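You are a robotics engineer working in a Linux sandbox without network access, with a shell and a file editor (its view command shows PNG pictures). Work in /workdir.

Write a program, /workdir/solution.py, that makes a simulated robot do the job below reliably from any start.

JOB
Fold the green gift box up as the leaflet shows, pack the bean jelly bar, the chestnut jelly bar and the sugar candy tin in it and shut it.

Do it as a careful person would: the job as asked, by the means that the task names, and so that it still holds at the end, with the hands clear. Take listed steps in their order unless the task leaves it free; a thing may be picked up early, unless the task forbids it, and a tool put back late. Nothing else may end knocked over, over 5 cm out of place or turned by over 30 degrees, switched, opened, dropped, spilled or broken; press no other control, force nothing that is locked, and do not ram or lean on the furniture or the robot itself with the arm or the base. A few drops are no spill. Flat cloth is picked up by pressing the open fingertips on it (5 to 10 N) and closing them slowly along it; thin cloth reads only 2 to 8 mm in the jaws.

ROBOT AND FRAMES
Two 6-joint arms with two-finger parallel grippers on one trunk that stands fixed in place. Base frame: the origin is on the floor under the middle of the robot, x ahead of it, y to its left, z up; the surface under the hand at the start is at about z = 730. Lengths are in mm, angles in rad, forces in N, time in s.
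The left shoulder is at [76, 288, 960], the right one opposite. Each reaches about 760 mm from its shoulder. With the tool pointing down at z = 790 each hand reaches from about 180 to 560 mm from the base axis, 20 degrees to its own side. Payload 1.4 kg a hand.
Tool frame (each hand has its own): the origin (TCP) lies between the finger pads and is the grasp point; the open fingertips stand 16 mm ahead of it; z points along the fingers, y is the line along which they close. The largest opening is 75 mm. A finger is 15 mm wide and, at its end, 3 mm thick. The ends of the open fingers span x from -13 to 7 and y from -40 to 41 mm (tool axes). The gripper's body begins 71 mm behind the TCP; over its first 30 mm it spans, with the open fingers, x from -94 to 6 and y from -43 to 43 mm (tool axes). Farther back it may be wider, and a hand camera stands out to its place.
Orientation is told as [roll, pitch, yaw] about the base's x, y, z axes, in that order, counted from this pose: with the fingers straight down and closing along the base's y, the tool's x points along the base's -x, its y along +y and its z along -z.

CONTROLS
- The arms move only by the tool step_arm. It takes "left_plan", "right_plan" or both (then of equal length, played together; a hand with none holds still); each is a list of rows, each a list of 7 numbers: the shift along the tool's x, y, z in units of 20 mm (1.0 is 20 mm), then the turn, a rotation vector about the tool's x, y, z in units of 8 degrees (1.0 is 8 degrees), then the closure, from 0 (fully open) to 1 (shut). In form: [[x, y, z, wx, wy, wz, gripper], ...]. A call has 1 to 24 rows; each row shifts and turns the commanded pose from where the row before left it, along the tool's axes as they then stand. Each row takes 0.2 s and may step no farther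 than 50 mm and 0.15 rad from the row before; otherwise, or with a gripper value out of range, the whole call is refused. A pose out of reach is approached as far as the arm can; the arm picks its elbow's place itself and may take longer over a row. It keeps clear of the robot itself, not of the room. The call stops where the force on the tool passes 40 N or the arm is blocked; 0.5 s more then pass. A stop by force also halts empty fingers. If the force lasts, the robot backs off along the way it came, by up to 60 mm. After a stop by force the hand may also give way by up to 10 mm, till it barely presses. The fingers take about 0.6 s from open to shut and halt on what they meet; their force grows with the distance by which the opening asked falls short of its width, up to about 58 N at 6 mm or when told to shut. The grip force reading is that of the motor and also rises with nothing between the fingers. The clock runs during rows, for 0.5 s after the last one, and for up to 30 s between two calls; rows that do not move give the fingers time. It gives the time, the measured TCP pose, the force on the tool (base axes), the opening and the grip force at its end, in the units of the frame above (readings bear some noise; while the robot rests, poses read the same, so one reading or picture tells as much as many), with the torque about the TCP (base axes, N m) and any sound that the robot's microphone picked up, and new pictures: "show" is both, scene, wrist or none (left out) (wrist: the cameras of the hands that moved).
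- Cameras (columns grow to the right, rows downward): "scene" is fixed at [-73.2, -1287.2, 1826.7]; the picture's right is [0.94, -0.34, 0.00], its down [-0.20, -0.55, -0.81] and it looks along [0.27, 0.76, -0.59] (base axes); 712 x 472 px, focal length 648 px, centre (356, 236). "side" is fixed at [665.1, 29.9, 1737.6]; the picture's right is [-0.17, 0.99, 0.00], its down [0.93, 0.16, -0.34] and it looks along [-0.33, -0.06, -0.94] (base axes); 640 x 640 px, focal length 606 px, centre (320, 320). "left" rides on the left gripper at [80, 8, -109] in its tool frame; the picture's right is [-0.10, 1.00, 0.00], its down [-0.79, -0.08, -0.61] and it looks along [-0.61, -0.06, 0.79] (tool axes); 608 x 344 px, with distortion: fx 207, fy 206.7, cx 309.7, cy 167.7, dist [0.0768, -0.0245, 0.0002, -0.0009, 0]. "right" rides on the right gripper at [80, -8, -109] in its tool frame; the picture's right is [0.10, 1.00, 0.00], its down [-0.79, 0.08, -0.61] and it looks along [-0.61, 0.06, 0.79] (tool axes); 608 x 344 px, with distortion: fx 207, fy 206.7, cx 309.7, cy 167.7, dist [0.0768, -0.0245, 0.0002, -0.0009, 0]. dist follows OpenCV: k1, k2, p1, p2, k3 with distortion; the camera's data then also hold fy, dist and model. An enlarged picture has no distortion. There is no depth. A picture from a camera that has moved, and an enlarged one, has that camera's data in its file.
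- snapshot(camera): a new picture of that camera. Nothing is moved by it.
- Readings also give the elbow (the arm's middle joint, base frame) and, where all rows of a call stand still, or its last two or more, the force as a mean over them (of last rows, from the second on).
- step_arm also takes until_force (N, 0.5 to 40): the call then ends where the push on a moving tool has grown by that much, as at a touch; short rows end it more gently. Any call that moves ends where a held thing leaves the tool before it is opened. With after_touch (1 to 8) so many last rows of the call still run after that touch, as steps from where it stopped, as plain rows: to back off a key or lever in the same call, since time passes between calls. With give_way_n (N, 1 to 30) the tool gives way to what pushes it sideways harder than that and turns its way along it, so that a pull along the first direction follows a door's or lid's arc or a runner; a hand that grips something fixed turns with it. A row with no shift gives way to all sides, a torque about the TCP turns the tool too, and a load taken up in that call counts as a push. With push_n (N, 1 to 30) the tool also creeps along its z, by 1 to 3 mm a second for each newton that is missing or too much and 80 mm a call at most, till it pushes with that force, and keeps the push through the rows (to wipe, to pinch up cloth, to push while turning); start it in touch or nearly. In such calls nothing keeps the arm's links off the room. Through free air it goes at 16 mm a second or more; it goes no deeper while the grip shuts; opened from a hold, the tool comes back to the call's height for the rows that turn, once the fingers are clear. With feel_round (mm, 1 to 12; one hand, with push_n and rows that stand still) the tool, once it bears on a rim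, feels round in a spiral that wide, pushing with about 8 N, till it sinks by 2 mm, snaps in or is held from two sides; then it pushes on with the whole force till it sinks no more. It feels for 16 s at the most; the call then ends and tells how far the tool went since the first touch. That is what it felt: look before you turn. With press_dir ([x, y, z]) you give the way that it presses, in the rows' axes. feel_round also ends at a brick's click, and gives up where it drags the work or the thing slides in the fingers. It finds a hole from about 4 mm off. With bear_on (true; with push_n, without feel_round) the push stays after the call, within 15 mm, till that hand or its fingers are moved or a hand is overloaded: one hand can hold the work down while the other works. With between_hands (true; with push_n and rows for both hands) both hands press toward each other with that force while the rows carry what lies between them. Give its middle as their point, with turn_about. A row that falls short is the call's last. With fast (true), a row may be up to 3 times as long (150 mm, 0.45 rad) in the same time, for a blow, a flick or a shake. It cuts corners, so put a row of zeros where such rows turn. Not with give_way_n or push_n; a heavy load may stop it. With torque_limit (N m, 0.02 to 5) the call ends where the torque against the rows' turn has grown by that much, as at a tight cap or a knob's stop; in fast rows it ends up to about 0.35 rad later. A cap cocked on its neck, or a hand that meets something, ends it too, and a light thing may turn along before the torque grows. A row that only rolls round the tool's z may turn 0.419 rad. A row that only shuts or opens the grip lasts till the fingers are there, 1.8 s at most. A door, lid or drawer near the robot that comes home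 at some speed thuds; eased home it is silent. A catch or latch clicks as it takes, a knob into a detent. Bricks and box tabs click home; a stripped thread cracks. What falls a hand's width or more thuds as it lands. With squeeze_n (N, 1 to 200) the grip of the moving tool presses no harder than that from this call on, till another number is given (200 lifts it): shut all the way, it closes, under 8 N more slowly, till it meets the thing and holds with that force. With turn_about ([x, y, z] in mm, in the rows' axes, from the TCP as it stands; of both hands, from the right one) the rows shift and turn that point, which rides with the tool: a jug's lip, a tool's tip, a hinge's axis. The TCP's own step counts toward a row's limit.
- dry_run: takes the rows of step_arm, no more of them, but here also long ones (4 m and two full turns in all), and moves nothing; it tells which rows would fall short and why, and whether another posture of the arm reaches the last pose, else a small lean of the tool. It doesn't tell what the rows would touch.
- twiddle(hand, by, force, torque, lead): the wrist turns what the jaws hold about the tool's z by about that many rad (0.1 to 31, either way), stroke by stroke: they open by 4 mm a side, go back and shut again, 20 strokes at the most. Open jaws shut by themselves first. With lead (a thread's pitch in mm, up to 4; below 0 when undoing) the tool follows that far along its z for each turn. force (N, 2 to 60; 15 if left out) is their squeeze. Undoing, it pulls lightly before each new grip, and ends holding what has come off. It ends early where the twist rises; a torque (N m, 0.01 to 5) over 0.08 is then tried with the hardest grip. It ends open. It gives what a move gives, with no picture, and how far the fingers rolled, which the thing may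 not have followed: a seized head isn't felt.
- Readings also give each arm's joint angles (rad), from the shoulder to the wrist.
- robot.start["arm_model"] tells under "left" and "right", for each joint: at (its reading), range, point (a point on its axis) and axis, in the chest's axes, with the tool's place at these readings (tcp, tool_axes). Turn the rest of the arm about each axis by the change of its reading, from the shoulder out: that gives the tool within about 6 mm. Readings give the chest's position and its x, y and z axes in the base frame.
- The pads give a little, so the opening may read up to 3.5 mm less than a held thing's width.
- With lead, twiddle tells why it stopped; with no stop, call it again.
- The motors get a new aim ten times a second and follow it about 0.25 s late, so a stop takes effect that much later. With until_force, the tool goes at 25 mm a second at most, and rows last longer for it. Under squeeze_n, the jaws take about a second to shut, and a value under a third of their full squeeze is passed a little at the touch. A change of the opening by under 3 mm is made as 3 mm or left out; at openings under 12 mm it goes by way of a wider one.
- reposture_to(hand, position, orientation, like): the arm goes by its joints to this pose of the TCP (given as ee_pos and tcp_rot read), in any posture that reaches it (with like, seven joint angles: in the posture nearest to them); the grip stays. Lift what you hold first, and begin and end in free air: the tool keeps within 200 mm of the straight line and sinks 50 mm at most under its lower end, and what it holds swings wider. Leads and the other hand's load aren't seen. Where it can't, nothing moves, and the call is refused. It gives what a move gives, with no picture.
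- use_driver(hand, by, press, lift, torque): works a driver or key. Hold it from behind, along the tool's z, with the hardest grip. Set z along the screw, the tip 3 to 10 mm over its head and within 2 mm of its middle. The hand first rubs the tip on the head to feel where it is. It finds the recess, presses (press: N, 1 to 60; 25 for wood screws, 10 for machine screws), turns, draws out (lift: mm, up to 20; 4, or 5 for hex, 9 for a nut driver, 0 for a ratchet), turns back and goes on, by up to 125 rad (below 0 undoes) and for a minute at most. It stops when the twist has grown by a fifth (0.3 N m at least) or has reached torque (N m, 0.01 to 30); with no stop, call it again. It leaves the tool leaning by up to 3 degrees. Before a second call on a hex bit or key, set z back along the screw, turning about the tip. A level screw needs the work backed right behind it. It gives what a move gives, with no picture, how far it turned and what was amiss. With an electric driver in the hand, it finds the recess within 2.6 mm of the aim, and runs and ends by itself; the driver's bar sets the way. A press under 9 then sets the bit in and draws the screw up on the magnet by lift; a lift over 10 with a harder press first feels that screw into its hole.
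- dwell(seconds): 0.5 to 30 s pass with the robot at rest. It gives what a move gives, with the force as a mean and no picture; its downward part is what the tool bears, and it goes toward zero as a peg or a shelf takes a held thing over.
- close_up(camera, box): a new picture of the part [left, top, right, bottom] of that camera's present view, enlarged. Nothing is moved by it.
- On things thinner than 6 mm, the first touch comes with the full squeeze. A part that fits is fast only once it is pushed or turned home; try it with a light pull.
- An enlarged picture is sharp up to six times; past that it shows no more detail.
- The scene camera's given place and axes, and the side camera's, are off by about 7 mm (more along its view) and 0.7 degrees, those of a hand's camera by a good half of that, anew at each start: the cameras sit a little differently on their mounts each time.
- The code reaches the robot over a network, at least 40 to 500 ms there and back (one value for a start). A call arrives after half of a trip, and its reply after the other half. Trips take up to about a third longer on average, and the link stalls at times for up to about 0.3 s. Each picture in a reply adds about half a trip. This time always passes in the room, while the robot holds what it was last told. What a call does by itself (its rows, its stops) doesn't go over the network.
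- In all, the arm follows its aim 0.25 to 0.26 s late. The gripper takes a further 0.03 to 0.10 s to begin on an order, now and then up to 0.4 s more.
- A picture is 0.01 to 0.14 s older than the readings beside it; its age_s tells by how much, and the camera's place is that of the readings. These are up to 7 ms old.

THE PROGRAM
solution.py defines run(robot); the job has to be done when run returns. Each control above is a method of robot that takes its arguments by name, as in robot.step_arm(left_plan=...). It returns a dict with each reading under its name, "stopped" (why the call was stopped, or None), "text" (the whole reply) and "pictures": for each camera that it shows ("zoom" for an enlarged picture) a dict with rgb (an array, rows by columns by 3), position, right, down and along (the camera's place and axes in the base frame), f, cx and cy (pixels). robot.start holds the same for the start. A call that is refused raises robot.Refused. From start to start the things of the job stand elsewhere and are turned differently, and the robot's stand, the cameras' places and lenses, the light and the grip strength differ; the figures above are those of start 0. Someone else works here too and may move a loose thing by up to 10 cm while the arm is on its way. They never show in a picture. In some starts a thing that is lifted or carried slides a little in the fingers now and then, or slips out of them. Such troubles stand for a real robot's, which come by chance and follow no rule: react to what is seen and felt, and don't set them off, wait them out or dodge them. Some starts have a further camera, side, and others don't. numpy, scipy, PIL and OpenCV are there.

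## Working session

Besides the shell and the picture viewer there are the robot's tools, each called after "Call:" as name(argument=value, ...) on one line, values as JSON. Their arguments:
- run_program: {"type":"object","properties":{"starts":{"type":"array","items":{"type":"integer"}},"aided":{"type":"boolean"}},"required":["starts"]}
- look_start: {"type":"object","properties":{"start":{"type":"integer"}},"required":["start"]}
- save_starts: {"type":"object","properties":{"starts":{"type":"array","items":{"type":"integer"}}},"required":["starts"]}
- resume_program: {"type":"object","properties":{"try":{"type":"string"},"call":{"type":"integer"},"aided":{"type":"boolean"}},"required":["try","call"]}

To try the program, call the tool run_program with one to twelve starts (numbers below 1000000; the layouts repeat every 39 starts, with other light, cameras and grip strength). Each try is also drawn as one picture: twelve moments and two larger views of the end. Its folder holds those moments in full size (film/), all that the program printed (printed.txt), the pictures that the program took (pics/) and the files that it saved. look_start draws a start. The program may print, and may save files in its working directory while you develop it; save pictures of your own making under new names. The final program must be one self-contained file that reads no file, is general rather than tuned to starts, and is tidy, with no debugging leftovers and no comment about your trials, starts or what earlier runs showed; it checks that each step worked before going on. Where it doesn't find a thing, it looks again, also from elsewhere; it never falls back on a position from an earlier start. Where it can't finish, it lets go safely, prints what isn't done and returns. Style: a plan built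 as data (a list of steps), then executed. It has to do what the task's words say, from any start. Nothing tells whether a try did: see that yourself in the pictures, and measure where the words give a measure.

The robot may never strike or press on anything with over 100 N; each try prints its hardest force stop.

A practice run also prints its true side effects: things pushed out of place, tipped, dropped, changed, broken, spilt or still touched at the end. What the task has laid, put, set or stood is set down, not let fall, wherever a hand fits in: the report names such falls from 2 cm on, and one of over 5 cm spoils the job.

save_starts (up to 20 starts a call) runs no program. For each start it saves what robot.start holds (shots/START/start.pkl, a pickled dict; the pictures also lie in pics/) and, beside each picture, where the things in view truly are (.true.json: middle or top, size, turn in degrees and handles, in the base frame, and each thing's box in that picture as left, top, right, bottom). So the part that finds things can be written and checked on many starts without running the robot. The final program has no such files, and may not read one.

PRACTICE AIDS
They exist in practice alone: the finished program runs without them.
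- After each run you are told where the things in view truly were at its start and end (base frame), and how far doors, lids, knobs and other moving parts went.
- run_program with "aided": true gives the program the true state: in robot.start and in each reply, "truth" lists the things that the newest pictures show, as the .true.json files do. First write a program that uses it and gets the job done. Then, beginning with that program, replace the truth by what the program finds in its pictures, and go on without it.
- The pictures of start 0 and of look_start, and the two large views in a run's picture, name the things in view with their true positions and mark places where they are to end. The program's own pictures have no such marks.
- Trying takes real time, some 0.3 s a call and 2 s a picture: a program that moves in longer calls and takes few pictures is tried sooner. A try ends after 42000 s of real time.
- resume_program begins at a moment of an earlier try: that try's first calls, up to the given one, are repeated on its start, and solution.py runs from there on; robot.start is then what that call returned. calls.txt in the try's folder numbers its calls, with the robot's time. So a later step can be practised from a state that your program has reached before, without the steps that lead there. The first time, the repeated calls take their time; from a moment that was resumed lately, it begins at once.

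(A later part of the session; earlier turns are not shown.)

```bash
cd /workdir; cat src/g_bench.py; cat src/e_scene.py
```

```text
# ---------------------------------------------------------------- the workplace

OTHER = {"left": "right", "right": "left"}
PARKED = ((340, 270, 190), 0, (5, 20))
OVERVIEW = [((300, 190, 170), 0, (28, 0)), PARKED]
LOOKOUTS = [((400, 70, 175), -20, (0, 0)), ((400, 400, 175), 20, (0, 0)), ((480, 220, 175), -75, (-12, 0)),
            ((300, 400, 175), 0, (25, 0)), *OVERVIEW, ((330, -30, 175), -30, (15, 0)), ((520, 330, 175), 0, (-25, 0))]
SURVEY = [((0, 100, 130), 0, (15, 10)), ((-20, 70, 100), -75, (0, -5)),
          ((20, -10, 90), -15, (-20, 30)), ((-10, 50, 100), 55, (5, 25))]
# From overhead, these flaps' angles do not show: the left hand looks at them from low down.
FLAP_VIEWS = {**dict.fromkeys(("left side", "left lid wing"), ((10, 70, 100), 0, (-22, 14))),
              **dict.fromkeys(("right side", "right lid wing"), ((-28, 70, 85), 0, (-8, 14)))}


def patch(us, vs):
    return corners(np.linspace(*us, 40), np.linspace(*vs, 40), [0])


# A place where the box is worked on. Its x is given against that of the table's front edge, so that the flaps on the
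# near side lie either well on the table or well over its edge. The fingers need the area of the table, the hands
# need the room; to find it in front of the leaflet, the place may go back, go right and turn by the leeway.
Station = namedtuple("Station", "fronts xs y yaw area room leeway")
STATIONS = [
    Station((256, 275, 276, 290, 325, 380), (386, 405, 376, 386, 392, 430), 76, -76, patch((-190, 115), (-158, 158)),
            vec((80, 120, 0), (-20, 246, 100), (-51, 247, 105), (-111, 212, 88), (-142, 184, 85)), (35, 130, 0)),
    Station((262, 275, 276, 292, 350, 380), (418, 431, 403, 418, 418, 445), 92, -103,
            np.vstack([patch((-100, 215), (-142, 142)), patch((215, 322), (-10, 72))]),
            vec((12, 148, 98), (-60, 85, 0)), (35, 100, 0)),
    Station((262, 275, 276, 292, 350, 380), (418, 431, 403, 418, 418, 445), 92, -103, patch((-100, 250), (-115, 115)),
            vec((-60, 85, 0), (-184, 136, 106), (-250, 136, 117)), (40, 60, 24)),
]


def sided(hand, base, place, yaw, lean):
    """An aim with open jaws, written for the left hand and mirrored for the right one."""
    s = HANDS[hand]
    return aim(base, vec(*place) * (1, s, 1), s * yaw, (lean[0], s * lean[1]), JAWS)


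class Workplace:
    """What is known of the table and the things on it, and the moves that find it out."""

    def __init__(self, robot):
        self.rig = Rig(robot)
        self.box, self.folds, self.sweets = None, dict(FLAT), {}
        self.front = self.right = self.leaflet = None
        self.stations, self.in_sight = [], False

    @property
    def bench(self):
        """The working frame: under the middle of the floor panel, x toward the left side, y toward the front wall."""
        return level(self.box) @ frame(R=rz(90))

    def at(self, *place_and_posture):
        return aim(self.bench, *place_and_posture)

    def move(self, speed, options=None, **paths):
        self.rig.move(paths, speed, **(options or {}))

    def headroom(self):
        return max(75, blank_cloud(frame(), self.folds)[:, 2].max() + 30)

    def travel(self, **targets):
        """Go up, across above the card and down to the targets, swinging as wide as keeps the hands apart."""
        def route(width):
            paths = {}
            for hand, target in targets.items():
                start, end = (raised(via, self.headroom()) for via in (self.rig.aims[hand], target))
                wide = [via._replace(place=blend(start, end, t).place + (0, width * HANDS[hand], 0))
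                        for via, t in ((start, 0.1), (end, 0.9))] if width else [blend(start, end, 0.5)]
                paths[hand] = [self.rig.eased(hand, via) for via in (start, *wide, end, target)]
            return self.rig.clearance(paths), paths

        routes = []
        for width in (0, 30, 60, 100, 150):
            routes.append(route(width))
            if routes[-1][0] > 14:
                break
        self.move(160, **best(routes)[1])
        for hand in targets:
            self.rig.anchor(hand)

    def park(self, *hands):
        targets = {hand: sided(hand, WORLD, *PARKED) for hand in hands}
        away = {hand: target for hand, target in targets.items() if not np.allclose(target.place, self.rig.aims[hand].place)}
        if away:
            self.travel(**away)

    def let_go(self):
        """Open the jaws a little and take both hands straight up and away."""
        for _ in range(3):
            self.rig.aims = {hand: self.rig.reached(hand) for hand in HANDS}
            loose = {hand: target._replace(gap=min(JAWS, target.gap + 10)) for hand, target in self.rig.aims.items()}
            try:
                self.move(50, {"squeeze_n": 200}, **{hand: [target, self.rig.eased(hand, raised(target, 70))]
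                                                     for hand, target in loose.items()})
                return self.park(*HANDS)
            except Halted:
                continue

    def survey(self):
        """Find the flat blank, use it as a target to learn where the hands truly are, and map the table."""
        rig, views = self.rig, []
        for lookout in OVERVIEW:
            self.travel(**{hand: sided(hand, WORLD, *lookout) for hand in HANDS})
            views += [rig.view(hand, 10) for hand in HANDS]
        sightings = list(filter(None, (sight_blank(view, search_blank(view)) for view in views)))
        seen = [level(view.camera @ inverse(relative)) for view, relative, _ in sightings[:1]]
        middle = frame(np.clip(carry(seen[0] if seen else WORLD, (30, 0, 0)), (370, -70, TABLE), (430, 70, TABLE)))
        for hand in HANDS:
            for lookout in SURVEY:
                self.move(160, **{hand: [rig.eased(hand, sided(hand, middle, *lookout))]})
                view = rig.view(hand, 10)
                views.append(view)
                sightings += filter(None, [sight_blank(view, seen) or sight_blank(view, search_blank(view))])
            self.park(hand)
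        if min(sum(view.hand == hand for view, _, _ in sightings) for hand in HANDS) < 4:
            return
        view, relative, _ = sightings[0]
        box, _ = calibrate(rig.arms, sightings, level(view.camera @ inverse(relative)), [])
        groups = [[view for view in views if view.hand == hand] for hand in HANDS]
        for _ in range(2):
            marks = [(group[0], finger_marks(rig.arms[group[0].hand], group)) for group in groups]
            box, misfit = calibrate(rig.arms, sightings, box, marks)
        rig.aims = {hand: rig.reached(hand) for hand in HANDS}
        if misfit.max() < 12:
            for view in views:
                view.camera = rig.arms[view.hand].tool(view.joints) @ rig.arms[view.hand].mount()
            self.box, self.in_sight = box, True
            self.notice(views)
            self.front, self.right = find_table(views)
            self.leaflet = find_leaflet([view for group in groups for view in group[:3]], box)
            self.stations = [self.settled(station) for station in STATIONS]

    def surveyed(self):
        return self.box is not None

    def settled(self, station):
        """The box's pose at a station, drawn back from the leaflet as far as it takes."""
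        def merit(back, right, twist):
            pose = on_table(np.interp(self.front, station.fronts, station.xs) - back, station.y - right, station.yaw + twist)
            return min(leaflet_gap(self.leaflet, carry(pose, station.room)), 16) - (4 * back + right + twist) / 15, pose

        return best(merit(*shift) for shift in product(*(np.linspace(0, limit, 9) for limit in station.leeway)))[1]

    def ground(self, place):
        """How high over the table a thing lies at that place: on the card or beside it."""
        return CARD * (np.linalg.norm(blank_cloud(level(self.box), self.folds) - place, axis=1).min() < 5)

    def notice(self, views, nearby=None):
        """Note the sweets that these views show in new places; the one that is nearby is seen well enough for any change."""
        for name, sweet in SWEETS.items():
            pose = find_sweet(views, sweet, self.ground)
            if pose is not None and (name == nearby or not self.knows(name) or np.linalg.norm((pose - self.sweets[name])[:2, 3]) > 15):
                self.sweets[name] = pose

    def note_box(self, box):
        """Note that the box has gone there, with the sweets that lie on it."""
        motion, self.box = level(box) @ inverse(level(self.box)), box
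        self.sweets.update({name: motion @ pose for name, pose in self.sweets.items() if pose[2, 3] > TABLE + CARD / 2})

    def look(self, hands, guesses=()):
        """Measure the box anew from these hands; guesses are the ways in which its folds may have changed."""
        views = [self.rig.view(hand) for hand in hands]
        fit = track_blank(views, self.box, self.folds, guesses, SEATED if self.seated() else ())
        self.in_sight = trusted(fit)
        if self.in_sight:
            self.note_box(fit.box)
            self.folds = fit.folds
            if self.seated():
                self.folds.update(SEATED)
        self.notice(views)

    def seated(self):
        """Whether the inner wall's tabs were heard to click home and still hold the front wall up."""
        return self.rig.clicks > 0 and self.folds["front wall"] > 78

    def tour(self):
        """Take the hands in turn to each place that overlooks a part of the table."""
        for lookout, hand in product(LOOKOUTS, HANDS):
            target = self.rig.eased(hand, sided(hand, WORLD, *lookout))
            if leaflet_gap(self.leaflet, self.rig.bulk(hand, target)) > 25:
                self.park(OTHER[hand])
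                self.travel(**{hand: target})
                yield hand

    def watch(self, y=0.0, guesses=()):
        """Lift both hands over that part of the box and measure it; look round for it if it is not there."""
        base = frame(np.clip(carry(self.bench, (0, y, 0)), (360, -70, TABLE), (420, 60, TABLE)))
        height = max(155, self.headroom() + 10)
        left = (-25, 95, height), 0, (10, 14)
        for name in FLAP_VIEWS.keys() & (guesses[0] if guesses else ()):
            base[0, 3], left = 340, FLAP_VIEWS[name]
        self.travel(left=sided("left", base, *left), right=sided("right", base, (10, 80, height), 0, (10, 14)))
        self.look(HANDS, guesses)
        lookouts = self.tour()
        while not self.in_sight and (hand := next(lookouts, None)):
            self.look([hand], guesses)

    def seek(self, name):
        """Look round the table till that sweet shows."""
        for hand in self.tour():
            self.notice([self.rig.view(hand)])
            if name in self.sweets:
                break

    def knows(self, name):
        return name in self.sweets


# ---------------------------------------------------------------- seeing the sweets, the table and the leaflet

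SWEET_HEIGHT = 18.0
BAR = corners(np.linspace(-37, 37, 13), np.linspace(-15, 15, 5), (0, SWEET_HEIGHT))
TIN = np.vstack([corners((12, 23.5), [0], (0, SWEET_HEIGHT)) @ rz(angle) for angle in range(0, 360, 15)])
# A sweet looks the same when turned by its period; its berth is its place in the box, in the bench frame.
Sweet = namedtuple("Sweet", "shape width period tint levels berth")
SWEETS = {
    "bean jelly bar": Sweet(BAR, 30, 180, "red", (0.06, 0.14), (27, -23, CARD)),
    "chestnut jelly bar": Sweet(BAR, 30, 180, "yellow", (0.14, 0.25, 0.38), (27, 16, CARD)),
    "sugar candy tin": Sweet(TIN, 47, 30, "pink", (0.03, 0.07), (-40, -4, CARD)),
}
COMPASS = np.array([rz(angle)[0, :2] for angle in range(0, 360, 10)])


def fit_outline(view, shape, outline):
    """The pose on the table in which a convex thing best fills that outline, and its misfit in mm."""
    extent = (outline @ COMPASS.T).max(0)
    ray = view.camera[:3, :3] @ view.rays((outline.min(0) + outline.max(0))[None] / 2)[0]
    depth = (TABLE + SWEET_HEIGHT / 2 - view.camera[2, 3]) / min(ray[2], -0.01)
    scale = depth / view.focal[0]
    if depth > 600 or not 35 < np.ptp(outline, axis=0).max() * scale < 170:
        return np.inf, None

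    def residuals(x):
        return np.r_[((view.pixels(carry(on_table(*x[:3]), shape)) @ COMPASS.T).max(0) + x[3] - extent) * scale, 3 * x[3]]

    x, y, _ = view.camera[:3, 3] + depth * ray
    yaw = min(range(0, 180, 15), key=lambda yaw: np.abs(residuals((x, y, yaw, 0))).sum())
    fit = least_squares(residuals, (x, y, yaw, 0), max_nfev=10)
    return np.sqrt(np.mean(fit.fun ** 2)), on_table(*fit.x[:3])


def sight_sweet(view, sweet):
    """The misfit and pose of each blob that shows whole, lies on the mat or the card and has the sweet's colour and shape."""
    found = []
    for threshold, label in product(sweet.levels, (5, 15)):  # a label so many pixels wide may part the colour
        mask = cv2.morphologyEx((view.tints[sweet.tint] > threshold).astype(np.uint8), cv2.MORPH_CLOSE, np.ones((label, label)))
        for contour in cv2.findContours(mask, cv2.RETR_EXTERNAL, cv2.CHAIN_APPROX_SIMPLE)[0]:
            hull = cv2.convexHull(contour)
            if cv2.contourArea(hull) < 120:
                continue
            outline = hull[:, 0].astype(float)
            around = outline[(outline @ COMPASS.T).argmax(0)] + 4 * COMPASS
            if sample(view.clear, around).min() > 0.99 and np.median(sample(view.tints["yellow"], around)) < 0.12:
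                found.append(fit_outline(view, sweet.shape, outline))
    return [(misfit, pose) for misfit, pose in found if misfit < 2.2]


def find_sweet(views, sweet, ground):
    """The sweet's pose as the views show it best, or None; ground tells how high a thing lies at a place."""
    found = [(-misfit - np.linalg.norm(pose[:3, 3] - view.camera[:3, 3]) / 100, pose, view.camera[:3, 3] - pose[:3, 3])
             for view in views for misfit, pose in sight_sweet(view, sweet)]
    if found:
        _, pose, to_camera = best(found)
        return frame(ground(pose[:3, 3]) * to_camera / to_camera[2]) @ pose


TABLE_WIDTH, RIM = 900.0, 8.0


def find_table(views):
    """The x of the table's front edge and the y of its right one: there the grey mat gives way to wood."""
    wood, seen = 0, 1e-3
    for view in views:
        telling = view.clear * (view.rgb[..., 0] > 40) * (view.green < 0.08)
        wood += from_above(view, telling * np.clip(view.tints["yellow"] / 0.1 - 1, -1, 1), 0)
        seen += from_above(view, telling, 0)

    def edge(places, profile):
        return places[5 + np.correlate(profile, [1] * 5 + [-1] * 5).argmax()] - CELL / 2 - RIM

    wood, xs, ys = wood / seen, MAP_X[:, 0], MAP_Y[0]
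    front = edge(xs, wood[xs < 480][:, np.abs(ys - 100) < 300].sum(1))
    return front, edge(ys, wood[np.abs(xs - front - 200) < 180][:, ys < -100].sum(0))


SLOPE = vec(np.cos(np.radians(60)), 0, np.sin(np.radians(60)))


def on_leaflet(across, up):
    """A grid of points on the leaning leaflet, from the middle of its foot."""
    return np.array([s * SLOPE + (0, y, 0) for y in across for s in up])


LEAFLET = on_leaflet(range(-215, 216, 10), range(0, 311, 10))
DRAWINGS = np.vstack([on_leaflet((-135, -100, -65), (27, 50, 73)), on_leaflet((70, 105, 140), (48, 60)),
                      on_leaflet((145, 170), [223]), on_leaflet((-160, -130), [150])])
MARGINS = np.vstack([on_leaflet((-160, -40, 35, 175), (30, 70)), on_leaflet((-135, -100, -65, 70, 140), [97]),
                     on_leaflet((145, 170), [262]), on_leaflet((-160, -130), [185])])


def find_leaflet(views, box):
    """The frame of the leaflet's foot, from the pattern of its dark green drawings; None if no view shows it."""
    for view in views:
        view.hide(blank_cloud(box, FLAT), 5)
    feet = corners(np.arange(380, 900, 8), np.arange(-400, 640, 12), [TABLE])
    marks, signs = np.vstack([DRAWINGS, MARGINS]), np.r_[np.ones(len(DRAWINGS)), np.full(len(MARGINS), -1.5)]
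    options = []
    for yaw in range(-20, 21, 4):
        points = feet[:, None] + marks @ rz(yaw).T
        scores = sum(sample((view.green > 0.13) * view.clear, view.pixels(points)) @ signs for view in views)
        options.append((scores.max(), frame(feet[scores.argmax()], rz(yaw))))
    score, foot = max(options, key=lambda option: option[0])
    return foot if score > 14 else None


def leaflet_gap(foot, points):
    """How far these points keep from the leaflet's easel."""
    if foot is None:
        return np.inf
    x, y, z = carry(inverse(foot), points).T
    return np.max([z * SLOPE[0] - x * SLOPE[2], np.abs(y) - 215, z - 275], 0).min()


def map_cells(points):
    cells = np.round((points[:, :2] - (MAP_X[0, 0], MAP_Y[0, 0])) / CELL).astype(int)
    return tuple(np.clip(cells, 0, np.subtract(MAP_X.shape, 1)).T)


def lift_needed(obstacles, points):
    """How far the points have to be raised to pass over the obstacles."""
    relief = np.full(MAP_X.shape, TABLE)
    np.maximum.at(relief, map_cells(obstacles), obstacles[:, 2])
    return (cv2.dilate(relief, np.ones((5, 5)))[map_cells(points)] - points[:, 2]).max()
```

```bash
cd /workdir; ls runs/088_start41; ls runs/088_start41/pics | head -5; tail -80 runs/088_start41/log.txt | cut -c1-220
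```

```text
calls.txt
ck_000.pkl
ck_026.pkl
ck_036.pkl
ck_043.pkl
ck_049.pkl
ck_072.pkl
ck_076.pkl
ck_099.pkl
ck_107.pkl
ck_116.pkl
ck_125.pkl
ck_133.pkl
ck_141.pkl
ck_146.pkl
ck_182.pkl
ck_187.pkl
ck_210.pkl
ck_215.pkl
ck_238.pkl
ck_244.pkl
ck_267.pkl
ck_272.pkl
film
film.png
log.txt
look_029.jpg
look_036.jpg
look_039.jpg
look_045.jpg
look_047.jpg
look_051.jpg
look_054.jpg
look_057.jpg
look_060.jpg
look_063.jpg
look_066.jpg
look_069.jpg
look_072.jpg
look_078.jpg
look_081.jpg
look_084.jpg
look_087.jpg
look_090.jpg
look_093.jpg
look_096.jpg
look_099.jpg
look_103.jpg
look_109.jpg
look_125.jpg
look_133.jpg
look_141.jpg
look_148.jpg
look_151.jpg
look_154.jpg
look_157.jpg
look_160.jpg
look_163.jpg
look_166.jpg
look_169.jpg
look_172.jpg
look_175.jpg
look_178.jpg
look_180.jpg
look_182.jpg
look_189.jpg
look_192.jpg
look_195.jpg
look_198.jpg
look_201.jpg
look_204.jpg
look_207.jpg
look_210.jpg
look_217.jpg
look_220.jpg
look_223.jpg
look_226.jpg
look_229.jpg
look_232.jpg
look_235.jpg
look_238.jpg
look_246.jpg
look_249.jpg
look_252.jpg
look_255.jpg
look_258.jpg
look_261.jpg
look_264.jpg
look_267.jpg
look_274.jpg
look_276.jpg
pics
printed.txt
solution.py
v_125.pkl
v_133.pkl
v_141.pkl
000_left.json
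000_left.png
000_right.json
000_right.png
000_scene.json
   !! 110 right hand out of reach, approached as far as the arm can: row 2 (row 2: the arm would meet the robot's body; short by 5.0 mm and 0.035 rad)
   !! 111 right hand out of reach, approached as far as the arm can: row 2 (row 2: the arm would meet the robot's body; short by 6.0 mm and 0.035 rad)
      . 112 r at [  62. -319.   33.] aim [  38. -320.   16.] f[0. 0. 0.] F[-2. -3.  3.] g71
      . 113 r at [  62. -317.   29.] aim [  38. -320.   12.] f[0. 0. 0.] F[ 1. -0.  0.] g0
   HALT 113 the sugar candy tin is not in the jaws
      . 114 l at [  2. 197. 190.] aim [  2. 197. 190.] f[0. 0. 0.] F[ 1. -0. -0.] g74 | r at [  82. -318.   89.] aim [  62. -317.   70.] f[0. 0. 0.] F[ 0.  1. -1.] g10
> lay the box within reach @116 t270
      . 118 l at [ 3. 63.  3.] aim [10. 60.  3.] f[ 0.  0. -5.] F[-1.  2.  9.] g0 | r at [208. -46.   1.] aim [210. -40.   3.] f[ 0.  0. -5.] F[-3. -5.  7.] g0
      . 120 l at [197. -12.   3.] aim [202. -15.   3.] f[ 2. -1. -5.] F[-4.  2.  7.] g0 | r at [ 242. -236.   -1.] aim [ 238. -236.    3.] f[-0. -2. -5.] F[2. 3. 2.] g0
      . 121 l at [198. -12.   3.] aim [201. -15.   3.] f[ 2. -1. -5.] F[-2.  1.  6.] g0 | r at [ 240. -243.   -1.] aim [ 231. -241.    3.] f[-0. -2. -5.] F[5. 3. 0.] g0
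      . 122 l at [198. -14.   9.] aim [202. -15.  12.] f[0. 0. 0.] F[-0. -1. -1.] g0 | r at [ 239. -235.   13.] aim [ 238. -236.   12.] f[0. 0. 0.] F[ 2.  0. -2.] g0
  look 125 531/11 [361.  -3.] -52 d[4. 3.]0 t0 
> lay the box within reach @125 t290
      . 127 l at [-138.   38.    3.] aim [-130.   40.    3.] f[ 0.  0. -5.] F[-2.  1.  9.] g0 | r at [ 91. -68.   2.] aim [ 90. -60.   3.] f[ 0.  0. -5.] F[-0. -1.  7.] g0
      . 128 l at [-98.  98.   2.] aim [-84. 108.   3.] f[ 1.  2. -5.] F[-7. -4.  9.] g0 | r at [ 76. -78.   2.] aim [ 74. -74.   3.] f[-2. -1. -5.] F[2. 1. 4.] g0
      . 129 l at [-90. 107.   2.] aim [-79. 116.   3.] f[ 1.  2. -5.] F[-3. -3.  7.] g0 | r at [ 74. -80.   2.] aim [ 74. -77.   3.] f[-2. -1. -5.] F[2. 2. 5.] g0
      . 130 l at [-85. 106.  11.] aim [-84. 108.  12.] f[0. 0. 0.] F[ 1.  0. -1.] g0 | r at [ 75. -72.  13.] aim [ 74. -74.  12.] f[0. 0. 0.] F[-0.  1. -1.] g0
  look 133 536/9 [376.  -6.] -67 d[4. 3.]0 t0 
> lay the box within reach @133 t306
      . 135 l at [-137.   -3.    3.] aim [-130.   -0.    3.] f[ 0.  0. -5.] F[-1.  0.  8.] g0 | r at [112. -67.   2.] aim [110. -60.   3.] f[ 0.  0. -5.] F[-0. -2.  6.] g0
      . 136 l at [-134.   17.    2.] aim [-125.   31.    3.] f[ 0.  2. -5.] F[-2. -4.  7.] g0 | r at [105. -71.   3.] aim [102. -67.   3.] f[-2. -1. -5.] F[2. 2. 3.] g0
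      . 137 l at [-131.   30.    2.] aim [-122.   42.    3.] f[ 0.  2. -5.] F[-0. -1.  6.] g0 | r at [103. -72.   2.] aim [101. -70.   3.] f[-2. -1. -5.] F[2. 2. 3.] g0
      . 138 l at [-125.   28.   11.] aim [-125.   31.   12.] f[0. 0. 0.] F[-0. -0. -1.] g0 | r at [103. -67.  12.] aim [102. -67.  12.] f[0. 0. 0.] F[ 0.  1. -1.] g0
  look 141 539/6 [386.  -7.] -73 d[4. 3.]1 t0 
> set the sugar candy tin aside @141 t320
   !! 143 right hand out of reach, approached as far as the arm can: row 14 (row 14: the arm would meet the robot's body; short by 21.0 mm and 0.105 rad)
   HALT 143 a pose was out of reach
      . 144 l at [-281.   33.  189.] aim [-280.   34.  189.] f[0. 0. 0.] F[1. 0. 1.] g75 | r at [ 146. -217.   87.] aim [ 145. -236.   81.] f[0. 0. 0.] F[-0. -0. -0.] g75
> find the sugar candy tin @146 t335
  sweet 182 sugar [ 182. -229.] -7 bench [-259. -152.] (array([ 5., -6.]), 10, 0, 739.0)
> set the sugar candy tin aside @182 t408
   dry ['12 ']
   dry ['13, 14, 15, 16, 17, 18 ']
   dry ['13, 14, 15, 16, 17, 18 ']
   dry ['13, 14, 15, 16, 17, 18 ']
   dry ['13, 14, 15, 16, 17, 18 ']
   !! 184 right hand out of reach, approached as far as the arm can: row 13 (row 13: the arm would meet the robot's body; short by 19.0 mm and 0.105 rad)
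   HALT 184 a pose was out of reach
      . 185 l at [-281.   33.  188.] aim [-280.   34.  189.] f[0. 0. 0.] F[-0.  1. -0.] g75 | r at [ 176. -232.  100.] aim [ 165. -245.   88.] f[0. 0. 0.] F[-0.  1. -0.] g75
> find the sugar candy tin @187 t423
  sweet 210 sugar [ 182. -221.] 82 bench [-257. -145.] (array([5., 2.]), -81, 0, 739.0)
> set the sugar candy tin aside @210 t475
   dry ['12 ']
   dry ['13, 14, 15, 16, 17, 18 ']
   dry ['13, 14, 15, 16, 17, 18 ']
   dry ['13, 14, 15, 16, 17, 18 ']
   dry ['13, 14, 15, 16, 17, 18 ']
   !! 211 right hand out of reach, approached as far as the arm can: row 11 (row 11: the arm would meet the robot's body; short by 13.0 mm and 0.052 rad)
   !! 212 right hand out of reach, approached as far as the arm can: row 1 (row 1: the arm would meet the robot's body; short by 7.0 mm and 0.035 rad)
   HALT 212 a pose was out of reach
      . 213 l at [-281.   29.  188.] aim [-280.   33.  190.] f[0. 0. 0.] F[ 0. -0.  0.] g75 | r at [ 195. -249.   97.] aim [ 179. -250.   89.] f[0. 0. 0.] F[ 0.  1. -0.] g75
> find the sugar candy tin @215 t486
  sweet 238 sugar [ 183. -221.] -3 bench [-257. -145.] (array([6., 2.]), 14, 0, 739.0)
> set the sugar candy tin aside @238 t537
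   dry ['12 ']
   dry ['13, 14, 15, 16, 17, 18 ']
   dry ['13, 14, 15, 16, 17, 18 ']
   dry ['13, 14, 15, 16, 17, 18 ']
   dry ['13, 14, 15, 16, 17, 18 ']
   !! 239 right hand out of reach, approached as far as the arm can: row 11 (row 11: the arm would meet the robot's body; short by 8.0 mm and 0.035 rad)
   !! 240 right hand out of reach, approached as far as the arm can: row 1 (row 1: the arm would meet the robot's body; short by 7.0 mm and 0.035 rad)
   !! 241 right hand out of reach, approached as far as the arm can: row 1 (row 1: the arm would meet the robot's body; short by 8.0 mm and 0.017 rad)
   HALT 241 a pose was out of reach
      . 242 l at [-281.   30.  189.] aim [-280.   33.  190.] f[0. 0. 0.] F[ 0.  1. -0.] g75 | r at [ 194. -245.   99.] aim [ 176. -248.   87.] f[0. 0. 0.] F[ 0.  1. -1.] g75
> find the sugar candy tin @244 t549
  sweet 267 sugar [ 182. -221.] 38 bench [-257. -145.] (array([5., 2.]), 55, 0, 739.0)
> set the sugar candy tin aside @267 t601
   dry ['12 ']
   dry ['13, 14, 15, 16, 17, 18 ']
   dry ['13, 14, 15, 16, 17, 18 ']
   dry ['13, 14, 15, 16, 17, 18 ']
   dry ['13, 14, 15, 16, 17, 18 ']
   !! 268 right hand out of reach, approached as far as the arm can: row 13 (row 13: the arm would meet the robot's body; short by 13.0 mm and 0.07 rad)
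   !! 269 right hand out of reach, approached as far as the arm can: row 1 (row 1: the arm would meet the robot's body; short by 7.0 mm and 0.035 rad)
   HALT 269 a pose was out of reach
      . 270 l at [-280.   28.  189.] aim [-280.   32.  190.] f[0. 0. 0.] F[-1. -1. -1.] g75 | r at [ 198. -243.   97.] aim [ 180. -247.   90.] f[0. 0. 0.] F[ 0.  1. -0.] g75
FAILED find the sugar candy tin
END @272 t613
  zoom 274 ([382.0, -10.0, 732.0], -74.0, 0) 
  zoom 276 ([382.0, -10.0, 732.0], -74.0, 0) 
```

```bash
cd /workdir; head -120 runs/088_start41/log.txt | grep -v '^      \.' | cut -c1-200; cat src/h_pack.py; cat src/j_plan.py
```

```text
> find the box @0 t0
  sweet 26 bean  [237. 276.] 160 bench [164.  95.] (array([1., 4.]), 2, 0, 739.0)
  sweet 26 chest [360. 347.] -2 bench [276.   7.] (array([0., 3.]), 1, 0, 739.0)
  sweet 26 sugar [ 247. -150.] 94 bench [-228.  -72.] (array([6., 0.]), -70, 0, 739.0)
  table 154.0 -298.0 leaflet (array([524., 344.]), 4) box [264.  88.] -22 stations [array([386. ,  -5.2]), array([418.,  92.]), array([418.,  92.])] [array([237., 276.]), array([360., 347.]), array([ 
> set the bean jelly bar aside @26 t47
  sweet 29 bean  [238. 276.] 158 bench [165.  94.] (array([2., 4.]), 0, 0, 739.0)
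  sweet 36 bean  [301. 430.] 0 bench [331.  93.] (array([1., 8.]), 0, 0, 739.0)
> set the sugar candy tin aside @36 t75
  sweet 39 sugar [ 248. -145.] 92 bench [-223.  -71.] (array([7., 5.]), -72, 0, 739.0)
   HALT 41 the sugar candy tin is not in the jaws
> set the sugar candy tin aside @43 t98
   HALT 47 the sugar candy tin is not where it was
> find the sugar candy tin @49 t110
  sweet 72 sugar [ 194. -226.] 71 bench [-317.  -51.] (array([3., 1.]), 89, 0, 739.0)
> set the sugar candy tin aside @72 t162
   !! 73 right hand out of reach, approached as far as the arm can: row 14 (row 14: the arm would meet the robot's body; short by 17.0 mm and 0.105 rad)
   HALT 73 a pose was out of reach
> find the sugar candy tin @76 t173
  sweet 99 sugar [ 195. -226.] 164 bench [-318.  -52.] (array([4., 1.]), 2, 0, 739.0)
> set the sugar candy tin aside @99 t225
   !! 100 right hand out of reach, approached as far as the arm can: row 10 (row 10: the arm would meet the robot's body; short by 7.0 mm and 0.017 rad)
   !! 101 right hand out of reach, approached as far as the arm can: row 2 (row 2: the arm would meet the robot's body; short by 3.0 mm and 0.0 rad)
   !! 102 stopped (right hand): the arm was blocked (hand on the robot's body); the commanded pose is now the measured one
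  sweet 103 sugar [ 197. -224.] 100 bench [-315.  -53.] (array([6., 3.]), -62, 0, 739.0)
   HALT 105 the sugar candy tin is not in the jaws
> set the sugar candy tin aside @107 t246
  sweet 109 sugar [ 182. -220.] 96 bench [-317.  -38.] (array([5., 3.]), -67, 0, 739.0)
   !! 110 right hand out of reach, approached as far as the arm can: row 2 (row 2: the arm would meet the robot's body; short by 5.0 mm and 0.035 rad)
   !! 111 right hand out of reach, approached as far as the arm can: row 2 (row 2: the arm would meet the robot's body; short by 6.0 mm and 0.035 rad)
   HALT 113 the sugar candy tin is not in the jaws
> lay the box within reach @116 t270
  look 125 531/11 [361.  -3.] -52 d[4. 3.]0 t0 
> lay the box within reach @125 t290
  look 133 536/9 [376.  -6.] -67 d[4. 3.]0 t0 
> lay the box within reach @133 t306
  look 141 539/6 [386.  -7.] -73 d[4. 3.]1 t0 
> set the sugar candy tin aside @141 t320
   !! 143 right hand out of reach, approached as far as the arm can: row 14 (row 14: the arm would meet the robot's body; short by 21.0 mm and 0.105 rad)
   HALT 143 a pose was out of reach
> find the sugar candy tin @146 t335
  sweet 182 sugar [ 182. -229.] -7 bench [-259. -152.] (array([ 5., -6.]), 10, 0, 739.0)
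> set the sugar candy tin aside @182 t408
   dry ['12 ']
   dry ['13, 14, 15, 16, 17, 18 ']
   dry ['13, 14, 15, 16, 17, 18 ']
   dry ['13, 14, 15, 16, 17, 18 ']
   dry ['13, 14, 15, 16, 17, 18 ']
   !! 184 right hand out of reach, approached as far as the arm can: row 13 (row 13: the arm would meet the robot's body; short by 19.0 mm and 0.105 rad)
   HALT 184 a pose was out of reach
> find the sugar candy tin @187 t423
  sweet 210 sugar [ 182. -221.] 82 bench [-257. -145.] (array([5., 2.]), -81, 0, 739.0)
> set the sugar candy tin aside @210 t475
   dry ['12 ']
   dry ['13, 14, 15, 16, 17, 18 ']
   dry ['13, 14, 15, 16, 17, 18 ']
   dry ['13, 14, 15, 16, 17, 18 ']
   dry ['13, 14, 15, 16, 17, 18 ']
   !! 211 right hand out of reach, approached as far as the arm can: row 11 (row 11: the arm would meet the robot's body; short by 13.0 mm and 0.052 rad)
   !! 212 right hand out of reach, approached as far as the arm can: row 1 (row 1: the arm would meet the robot's body; short by 7.0 mm and 0.035 rad)
   HALT 212 a pose was out of reach
> find the sugar candy tin @215 t486
  sweet 238 sugar [ 183. -221.] -3 bench [-257. -145.] (array([6., 2.]), 14, 0, 739.0)
> set the sugar candy tin aside @238 t537
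   dry ['12 ']
   dry ['13, 14, 15, 16, 17, 18 ']
   dry ['13, 14, 15, 16, 17, 18 ']
   dry ['13, 14, 15, 16, 17, 18 ']
   dry ['13, 14, 15, 16, 17, 18 ']
   !! 239 right hand out of reach, approached as far as the arm can: row 11 (row 11: the arm would meet the robot's body; short by 8.0 mm and 0.035 rad)
   !! 240 right hand out of reach, approached as far as the arm can: row 1 (row 1: the arm would meet the robot's body; short by 7.0 mm and 0.035 rad)
   !! 241 right hand out of reach, approached as far as the arm can: row 1 (row 1: the arm would meet the robot's body; short by 8.0 mm and 0.017 rad)
   HALT 241 a pose was out of reach
> find the sugar candy tin @244 t549
  sweet 267 sugar [ 182. -221.] 38 bench [-257. -145.] (array([5., 2.]), 55, 0, 739.0)
> set the sugar candy tin aside @267 t601
   dry ['12 ']
   dry ['13, 14, 15, 16, 17, 18 ']
   dry ['13, 14, 15, 16, 17, 18 ']
   dry ['13, 14, 15, 16, 17, 18 ']
   dry ['13, 14, 15, 16, 17, 18 ']
   !! 268 right hand out of reach, approached as far as the arm can: row 13 (row 13: the arm would meet the robot's body; short by 13.0 mm and 0.07 rad)
   !! 269 right hand out of reach, approached as far as the arm can: row 1 (row 1: the arm would meet the robot's body; short by 7.0 mm and 0.035 rad)
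   HALT 269 a pose was out of reach
FAILED find the sugar candy tin
END @272 t613
# ---------------------------------------------------------------- moving the sweets

SQUEEZE = 4.5
# The aims with which the jaws take a sweet and set it down, and where the sweet lies in the tool's frame between them.
Grasp = namedtuple("Grasp", "take put held")


def holding(pose, gap, pitch, offset):
    """The aim with which the jaws stand astride a sweet."""
    return aim(pose, (offset - 3, 0, 4.5), 0, (pitch, 0), gap)


def stretch(hand, places):
    """By how much these places lie outside the part of the table that the hand reaches with ease."""
    x, y, _ = places.T
    return np.clip([np.linalg.norm(places[..., :2] - SHOULDERS[hand], axis=-1) - 440, 300 - x, -70 - HANDS[hand] * y], 0, None).sum(0)


def spacing(things, places):
    """How far each place keeps from the points of the things, seen from above."""
    return cKDTree(np.vstack(things)[:, :2]).query(places[:, :2])[0]


class Packer(Workplace):
    def others(self, name):
        return {other: carry(pose, SWEETS[other].shape) for other, pose in self.sweets.items() if other != name}

    def obstacles(self, name):
        """Points over the card and the other sweets."""
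        return np.vstack([blank_cloud(self.box, self.folds), *self.others(name).values()])

    def grasp(self, hand, name, goal, period):
        """The easiest way to take a sweet and to set it down at the goal, turned by any multiple of period."""
        sweet, obstacles = SWEETS[name], self.obstacles(name)
        tree = cKDTree(obstacles[obstacles[:, 2] > TABLE + 2 * CARD])
        offsets, twists = ((0, -20, 20), (0, -20, 20, -40, 40)) if sweet.shape is BAR else ([0], [0])

        def merit(pose, angle, play, hold, twist=0):
            target = holding(pose @ frame(R=rz(angle + twist)), sweet.width + play + abs(twist) / 2, *hold)
            points = carry(tool_frame(target), hand_cloud(target.gap))
            room = min(self.rig.room(hand, raised(target, height)) for height in (0, 55))
            clear = min(2 * tree.query(points, distance_upper_bound=9)[0].min() - 6, leaflet_gap(self.leaflet, points) - 10)
            return min(2 * room, 8) + min(clear, 8) - abs(twist) / 4 + play / 8 - abs(wrap(yaw_of(pose) + angle)) / 60, target

        def pair(hold):
            take = best(merit(self.sweets[name], angle, play, hold, twist) for angle in range(0, 360, sweet.period)
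                        for play, twist in [(12, 0), *product([24], twists)])
            put = best(merit(goal, angle, play, hold) for angle in range(0, 360, period) for play in (7, 16))
            return take[0] + put[0] - abs(hold[0]) / 8 - abs(hold[1]) / 4, take[1], put[1], hold

        _, take, put, hold = best(map(pair, product((0, -12, -24, -36, 15, 28), offsets)))
        return Grasp(self.rig.eased(hand, take), self.rig.eased(hand, put), inverse(tool_frame(holding(frame(), 0, *hold))))

    def shows_below(self, hand, name, above):
        """Whether that sweet is seen anew from this aim, or else from higher up."""
        del self.sweets[name]
        for lift in (0, 50):
            self.travel(**{hand: self.rig.eased(hand, lifted(above, lift))._replace(gap=JAWS)})
            self.notice([self.rig.view(hand)])
            if self.knows(name):
                return True
        return False

    def approach(self, hand, name, goal, period):
        """Bring the hand over a sweet and look again, till it lies as it was last seen."""
        self.park(OTHER[hand])
        grasp = self.grasp(hand, name, goal, period)
        for _ in range(4):
            above = raised(grasp.take, 65)
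            if not self.shows_below(hand, name, above):
                break
            grasp = self.grasp(hand, name, goal, period)
            if np.linalg.norm((grasp.take.place - above.place)[:2]) < 25 and np.abs(grasp.take.axes - above.axes).max() < 0.6:
                return grasp
        raise Halted(f"the {name} is not where it was")

    def passage(self, hand, name, grasp):
        """The lowest way over the table on which a held sweet and the hand pass all else."""
        sweet, obstacles = SWEETS[name], self.obstacles(name)
        load = np.vstack([hand_cloud(sweet.width), carry(grasp.held, sweet.shape)])
        vias = [self.rig.eased(hand, blend(grasp.take, grasp.put, t)._replace(gap=0)) for t in np.linspace(0, 1, 14)]
        lifts = maximum_filter1d([lift_needed(obstacles, carry(tool_frame(via), load)) for via in vias], 5)
        return [self.rig.eased(hand, lifted(via, lift + 13)) for via, lift in zip(vias, lifts)]

    def fetch(self, hand, name, grasp):
        """Take a sweet lightly and carry it to above its goal; returns the way that it went."""
        take, width, path = grasp.take, SWEETS[name].width, self.passage(hand, name, grasp)
        wide, shut = (lifted(take, gap / 2 * abs(take.axes[2, 1])) for gap in (take.gap, width))
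        self.move(70, **{hand: [raised(take, 55), raised(take, 30), wide]})
        self.move(40, {"squeeze_n": SQUEEZE}, **{hand: [shut._replace(gap=0)] * 6})
        if not 12 < self.rig.gap(hand) < width + 4:
            raise Halted(f"the {name} is not in the jaws")
        self.move(100, {"carrying": True}, **{hand: path})
        return path

    def lower(self, hand, put):
        """Bring a held sweet down till it bears on something; returns whether it went all the way."""
        self.move(45, {"carrying": True}, **{hand: [put._replace(gap=0), put._replace(gap=0, force=-1.5 * UP)]})
        return self.rig.reached(hand).place[2] < put.place[2] + 7

    def release(self, hand, name, put, held):
        """Let go of a sweet that stands on its ground, rise and see how it lies."""
        self.move(60, **{hand: [put] * 3})
        self.sweets[name] = tool_frame(put) @ held
        self.move(80, {"squeeze_n": 200}, **{hand: [self.rig.eased(hand, raised(put, height)._replace(gap=gap))
                                                    for height, gap in ((55, put.gap), (80, JAWS))]})
        self.notice([self.rig.view(hand)], name)

    def working_area(self, first):
        """The table's points that the card and the fingers need from that station on."""
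        poses = [level(self.box)] + self.stations[first:]
        return ([blank_cloud(pose, self.folds) for leg in zip(poses, poses[1:]) for pose in between(*leg)]
                + [carry(pose, station.area) for pose, station in zip(poses[1:], STATIONS[first:])])

    def uneven_area(self):
        """The points of the card on which no sweet may wait: its rim, its floor and all that stands up."""
        frames, card = panel_frames(self.box, self.folds), blank_cloud(self.box, self.folds)
        rim = [carry(frames[NAMES[panel]], (*place, 0)) for panel, place in zip(EDGE_PANEL[EDGE_CUT], EDGE_PLACE[EDGE_CUT])]
        return rim + [carry(self.box, panel_cloud("floor")), card[card[:, 2] > TABLE + 2 * CARD]]

    def handy(self, name):
        return stretch("left", self.sweets[name][:3, 3]) < 30

    def lies_ready(self, name, first):
        """Whether that sweet lies handy for the left hand, and out of the way from that station on."""
        return self.handy(name) and spacing(self.working_area(first), carry(self.sweets[name], SWEETS[name].shape)).min() > 12

    def free_place(self, hand, name, area):
        """The nearest place for a sweet that is clear of the area and handy for this hand and the left one."""
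        place, radius = self.sweets[name][:3, 3], np.linalg.norm(SWEETS[name].shape[:, :2], axis=1).max()
        spots = corners(np.arange(self.front + radius + 15, 640, 8),
                        np.arange(self.right + radius + 15, self.right + TABLE_WIDTH - 60, 8), [TABLE])
        easel = [] if self.leaflet is None else [carry(self.leaflet, LEAFLET - (30, 0, 0))]
        free = spacing([*area, *self.others(name).values(), *easel], spots) - radius
        strain = np.maximum(stretch(hand, spots), stretch("left", spots))
        spot = spots[np.argmax(15 * np.minimum(free, 28) - (strain / 4) ** 3 - np.linalg.norm(spots - place, axis=1))]
        return frame(spot + self.ground(spot) * UP)

    def set_aside(self, name, first, needed=()):
        """Move a sweet out of the way, or first another that hinders the hand; the right hand only passes it on to the left."""
        left, right = (stretch(hand, self.sweets[name][:3, 3]) for hand in HANDS)
        hand, area = ("left", self.working_area(first)) if left <= max(right, 35) else ("right", self.uneven_area())
        grasp = self.approach(hand, name, self.free_place(hand, name, [*area, *needed]), 30)
        room = carry(tool_frame(grasp.take), hand_cloud(grasp.take.gap))
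        for other, points in self.others(name).items():
            if not needed and cKDTree(room).query(points)[0].min() < 5:
                return self.set_aside(other, first, [room])
        self.fetch(hand, name, grasp)
        self.lower(hand, grasp.put)
        self.release(hand, name, grasp.put, grasp.held)

    def pack(self, name):
        """Set a sweet in its berth, measuring the box once more from above it; take it back if something is in the way."""
        if not self.handy(name):
            return self.set_aside(name, -1)
        hand, sweet, bench = "left", SWEETS[name], self.bench
        grasp = self.approach(hand, name, bench @ frame(sweet.berth), sweet.period)
        if not self.packed(name):
            path = self.fetch(hand, name, grasp)
            self.look(HANDS)
            above, put = (moved(self.bench @ inverse(bench), target) for target in (path[-1], grasp.put))
            self.move(60, {"carrying": True}, **{hand: [above]})
            if not self.lower(hand, put):
                put = grasp.take
                self.move(100, {"carrying": True}, **{hand: [above] + path[::-1]})
                self.lower(hand, put)
            self.release(hand, name, put, grasp.held)

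    def packed(self, name):
        """Whether that sweet was last seen within a few mm of its berth."""
        sweet = SWEETS[name]
        spread = np.abs(carry(inverse(self.bench) @ self.sweets[name], sweet.shape) - sweet.berth).max(0)
        return ((spread - sweet.shape.max(0))[:2] < (7, 5.5)).all()


# ---------------------------------------------------------------- the plan
# In the bench frame the box's left side is the far one, its right side the near one, and the lid lies to the right.

# After its action the box is measured from above that y, with guesses at how the folds have changed.
# A step that is not vital is passed over once its tries are spent.
Step = namedtuple("Step", "title done action y guesses tries vital", defaults=[None, (), 4, True])

FAR_SIDE = (Line("left", (81.5, 25), (1, 0), -90, 15), "left side", 41.2)
NEAR_SIDE = (Line("right", (-81.5, -25), (-1, 0), 90, 20), "right side", 41.2)
FAR_WING = (Line("right", (77, -170), (1, 0), 90, 15), "left lid wing", 33)
NEAR_WING = (Line("left", (-77, -156), (-1, 0), -90, 20), "right lid wing", 33)
FLAP = (Line("right", (28, -208.7), (0, -1), 0, 0), "lid flap", 32.6)
BACK_WALL = (Line("right", (15, -59.2), (0, -1), 0, 0), "back wall", 149.5)
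FRONT_WALL = Line("left", (0, 59.1), (0, 1), 0, 0)
HANDLE = Line("left", (-82, 20), (-1, 0), -90, 15)


def anywhere(name, low, high):
    return [{name: angle} for angle in range(low, high + 1, 4)]


ROLLED = [{"front wall": wall, "wall top": bend / 2, "inner wall": bend / 2}
          for wall, bend in [(90, 180), (90, 160), *product(range(10, 91, 10), range(0, 141, 20))]]
RAISED = [{"back wall": wall, "lid": lid} for wall, lid in product(range(0, 57, 4), range(0, 37, 6))]
CLOSED = [{"back wall": wall, "lid": lid} for wall, lid in product(range(88, 29, -6), range(94, -1, -7))]
FIND_SWEETS = [Step(f"find the {name}", call("knows", name), call("seek", name)) for name in SWEETS]


def tidy(station):
    return FIND_SWEETS + [Step(f"set the {name} aside", call("lies_ready", name, station), call("set_aside", name, station),
                               tries=5, vital=False) for name in SWEETS]


def lay(station, tolerance):
    return Step("lay the box within reach", call("stationed", station, tolerance), call("place", station, HANDLE),
                -45, tries=7, vital=False)


def loosen(flap, action, y):
    return Step(f"loosen the {flap[1]}", call("liftable", *flap), action, y, anywhere(flap[1], 0, 24), 6, False)


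def fold(name, least, action, y):
    guesses = anywhere(name, -20 * ("ear" in name), 116)
    if "side" in name:
        guesses = [{**guess, name.replace("side", "front ear"): ear, name.replace("side", "back ear"): ear}
                   for guess in guesses for ear in (0, -10, -20, 88)]
    return Step(f"fold the {name}", call("bent", name, least), action, y, guesses, 6)


def ears(end, least, hand, spot, angle):
    return [fold(f"{side} {end} ear", least, call("tuck", hand, f"{side} {end} ear", spot, angle, 6), 0) for side in HANDS]


def touch_up(*steps):
    return [step._replace(tries=2, vital=False) for step in steps]


# A back ear that stands open lies over the back wall and keeps it down.
CLOSE_EARS = touch_up(*ears("back", 83, "left", (0, -170), 160))

# Each stage is a list of steps; the first of them that is not done is the next to be taken.
PLAN = [
    [Step("find the box", call("surveyed"), call("survey"))],
    [*tidy(0), lay(0, 10)],
    [*tidy(0), lay(0, 14),
     loosen(FAR_SIDE, call("heave", Line("right", (81.5, -12), (-1, 0), 90, 20), 204.2, (107, 12), 46, 7), 0),
     fold("left side", 78, call("sweep", *FAR_SIDE, 135, (0, -25), 148, 8), 0),
     loosen(NEAR_SIDE, call("rock", Line("left", (83, 25), (1, 0), -90, 25), "right side", (-103, -25), 54, 0.9), 0),
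     fold("right side", 78, call("sweep", *NEAR_SIDE, 135, (0, 25), 148, 8), 0)],
    [*tidy(0), lay(0, 14), *ears("front", 72, "left", (0, -80), 148), *ears("back", 72, "right", (0, 85), 157)],
    [*tidy(0), lay(0, 14),
     Step("loosen the front wall", call("bent", "front wall", 5),
          call("rock", Line("right", (-82, -19), (-1, 0), 90, 30), "front wall", (-10, 76), 46), 0, anywhere("front wall", 0, 32)),
     *touch_up(fold("left side", 82, call("sweep", *FAR_SIDE, 55, (0, -35), 100), 0),
               fold("right side", 82, call("sweep", *NEAR_SIDE, 55, (0, 35), 100), 0)),
     Step("roll the front wall in", call("rolled"), call("roll", FRONT_WALL, (0, -45)), 0, ROLLED),
     Step("seat the tabs", call("seated"), call("seat", FRONT_WALL), 0, ROLLED)],
    [*tidy(1), lay(1, 6)],
    [*tidy(1), lay(1, 14),
     loosen(FAR_WING, call("heave", Line("left", (77, -156), (-1, 0), -90, 25), 187, (97, -182), 48, 6), -90),
     loosen(NEAR_WING, call("rock", Line("left", (53, -55.8), (0, 1), 0, 0), "right lid wing", (-94, -172), 56, 1), -90),
     fold("left lid wing", 88, call("sweep", *FAR_WING, 110, (-30, -125), 156, 8), -90),
     fold("right lid wing", 88, call("sweep", *NEAR_WING, 110, (15, -194), 152, 8), -90)],
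    [*tidy(1), lay(1, 14), *CLOSE_EARS,
     Step("loosen the back wall", call("lid_lifted"),
          call("rock", Line("left", (-82, 18), (-1, 0), -90, 30), "back wall", (-5, -75), 48), -90, RAISED),
     fold("lid flap", 52, call("sweep", *FLAP, 115, (-22, -152), 119, 3, 55, 40), -90)],
    [*tidy(2), lay(2, 14),
     fold("back wall", 25, call("sweep", *BACK_WALL, 200, (-10, 10), 86, 3, 45, 35), 0)._replace(guesses=RAISED)],
    [*FIND_SWEETS, lay(2, 22),
     *(Step(f"pack the {name}", call("packed", name), call("pack", name), 0, tries=7) for name in SWEETS)],
    [Step("shut the box", call("lowered", 164), call("shut", Line("right", (0, -59.2), (0, -1), 0, 0)), 0, CLOSED, 6),
     Step("press the lid home", call("is_shut"), call("level_lid", "left"), 0, CLOSED)],
]


def attempt(job, action):
    """Whether the action ran to its end; if it is cut short, the hands are taken away."""
    try:
        action(job)
    except Halted:
        job.let_go()
        return False
    return True


def take(job, step):
    """Act, then measure the result."""
    attempt(job, step.action)
    for _ in range(3):
        if step.y is None or attempt(job, call("watch", step.y, step.guesses)):
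            break


def complete(job, stage):
    """Work through a stage; returns the step that could not be done, if there is one."""
    tries = Counter()
    while True:
        step = next((step for step in stage if (step.vital or tries[step.title] < step.tries) and not step.done(job)), None)
        if step is None or tries[step.title] == step.tries:
            return step
        tries[step.title] += 1
        take(job, step)


def run(robot):
    job = Job(robot)
    failed = next(filter(None, (complete(job, stage) for stage in PLAN)), None)
    job.let_go()
    print(f"Not done: could not {failed.title}, nor do what follows." if failed else "The box is folded, packed and shut.")
```

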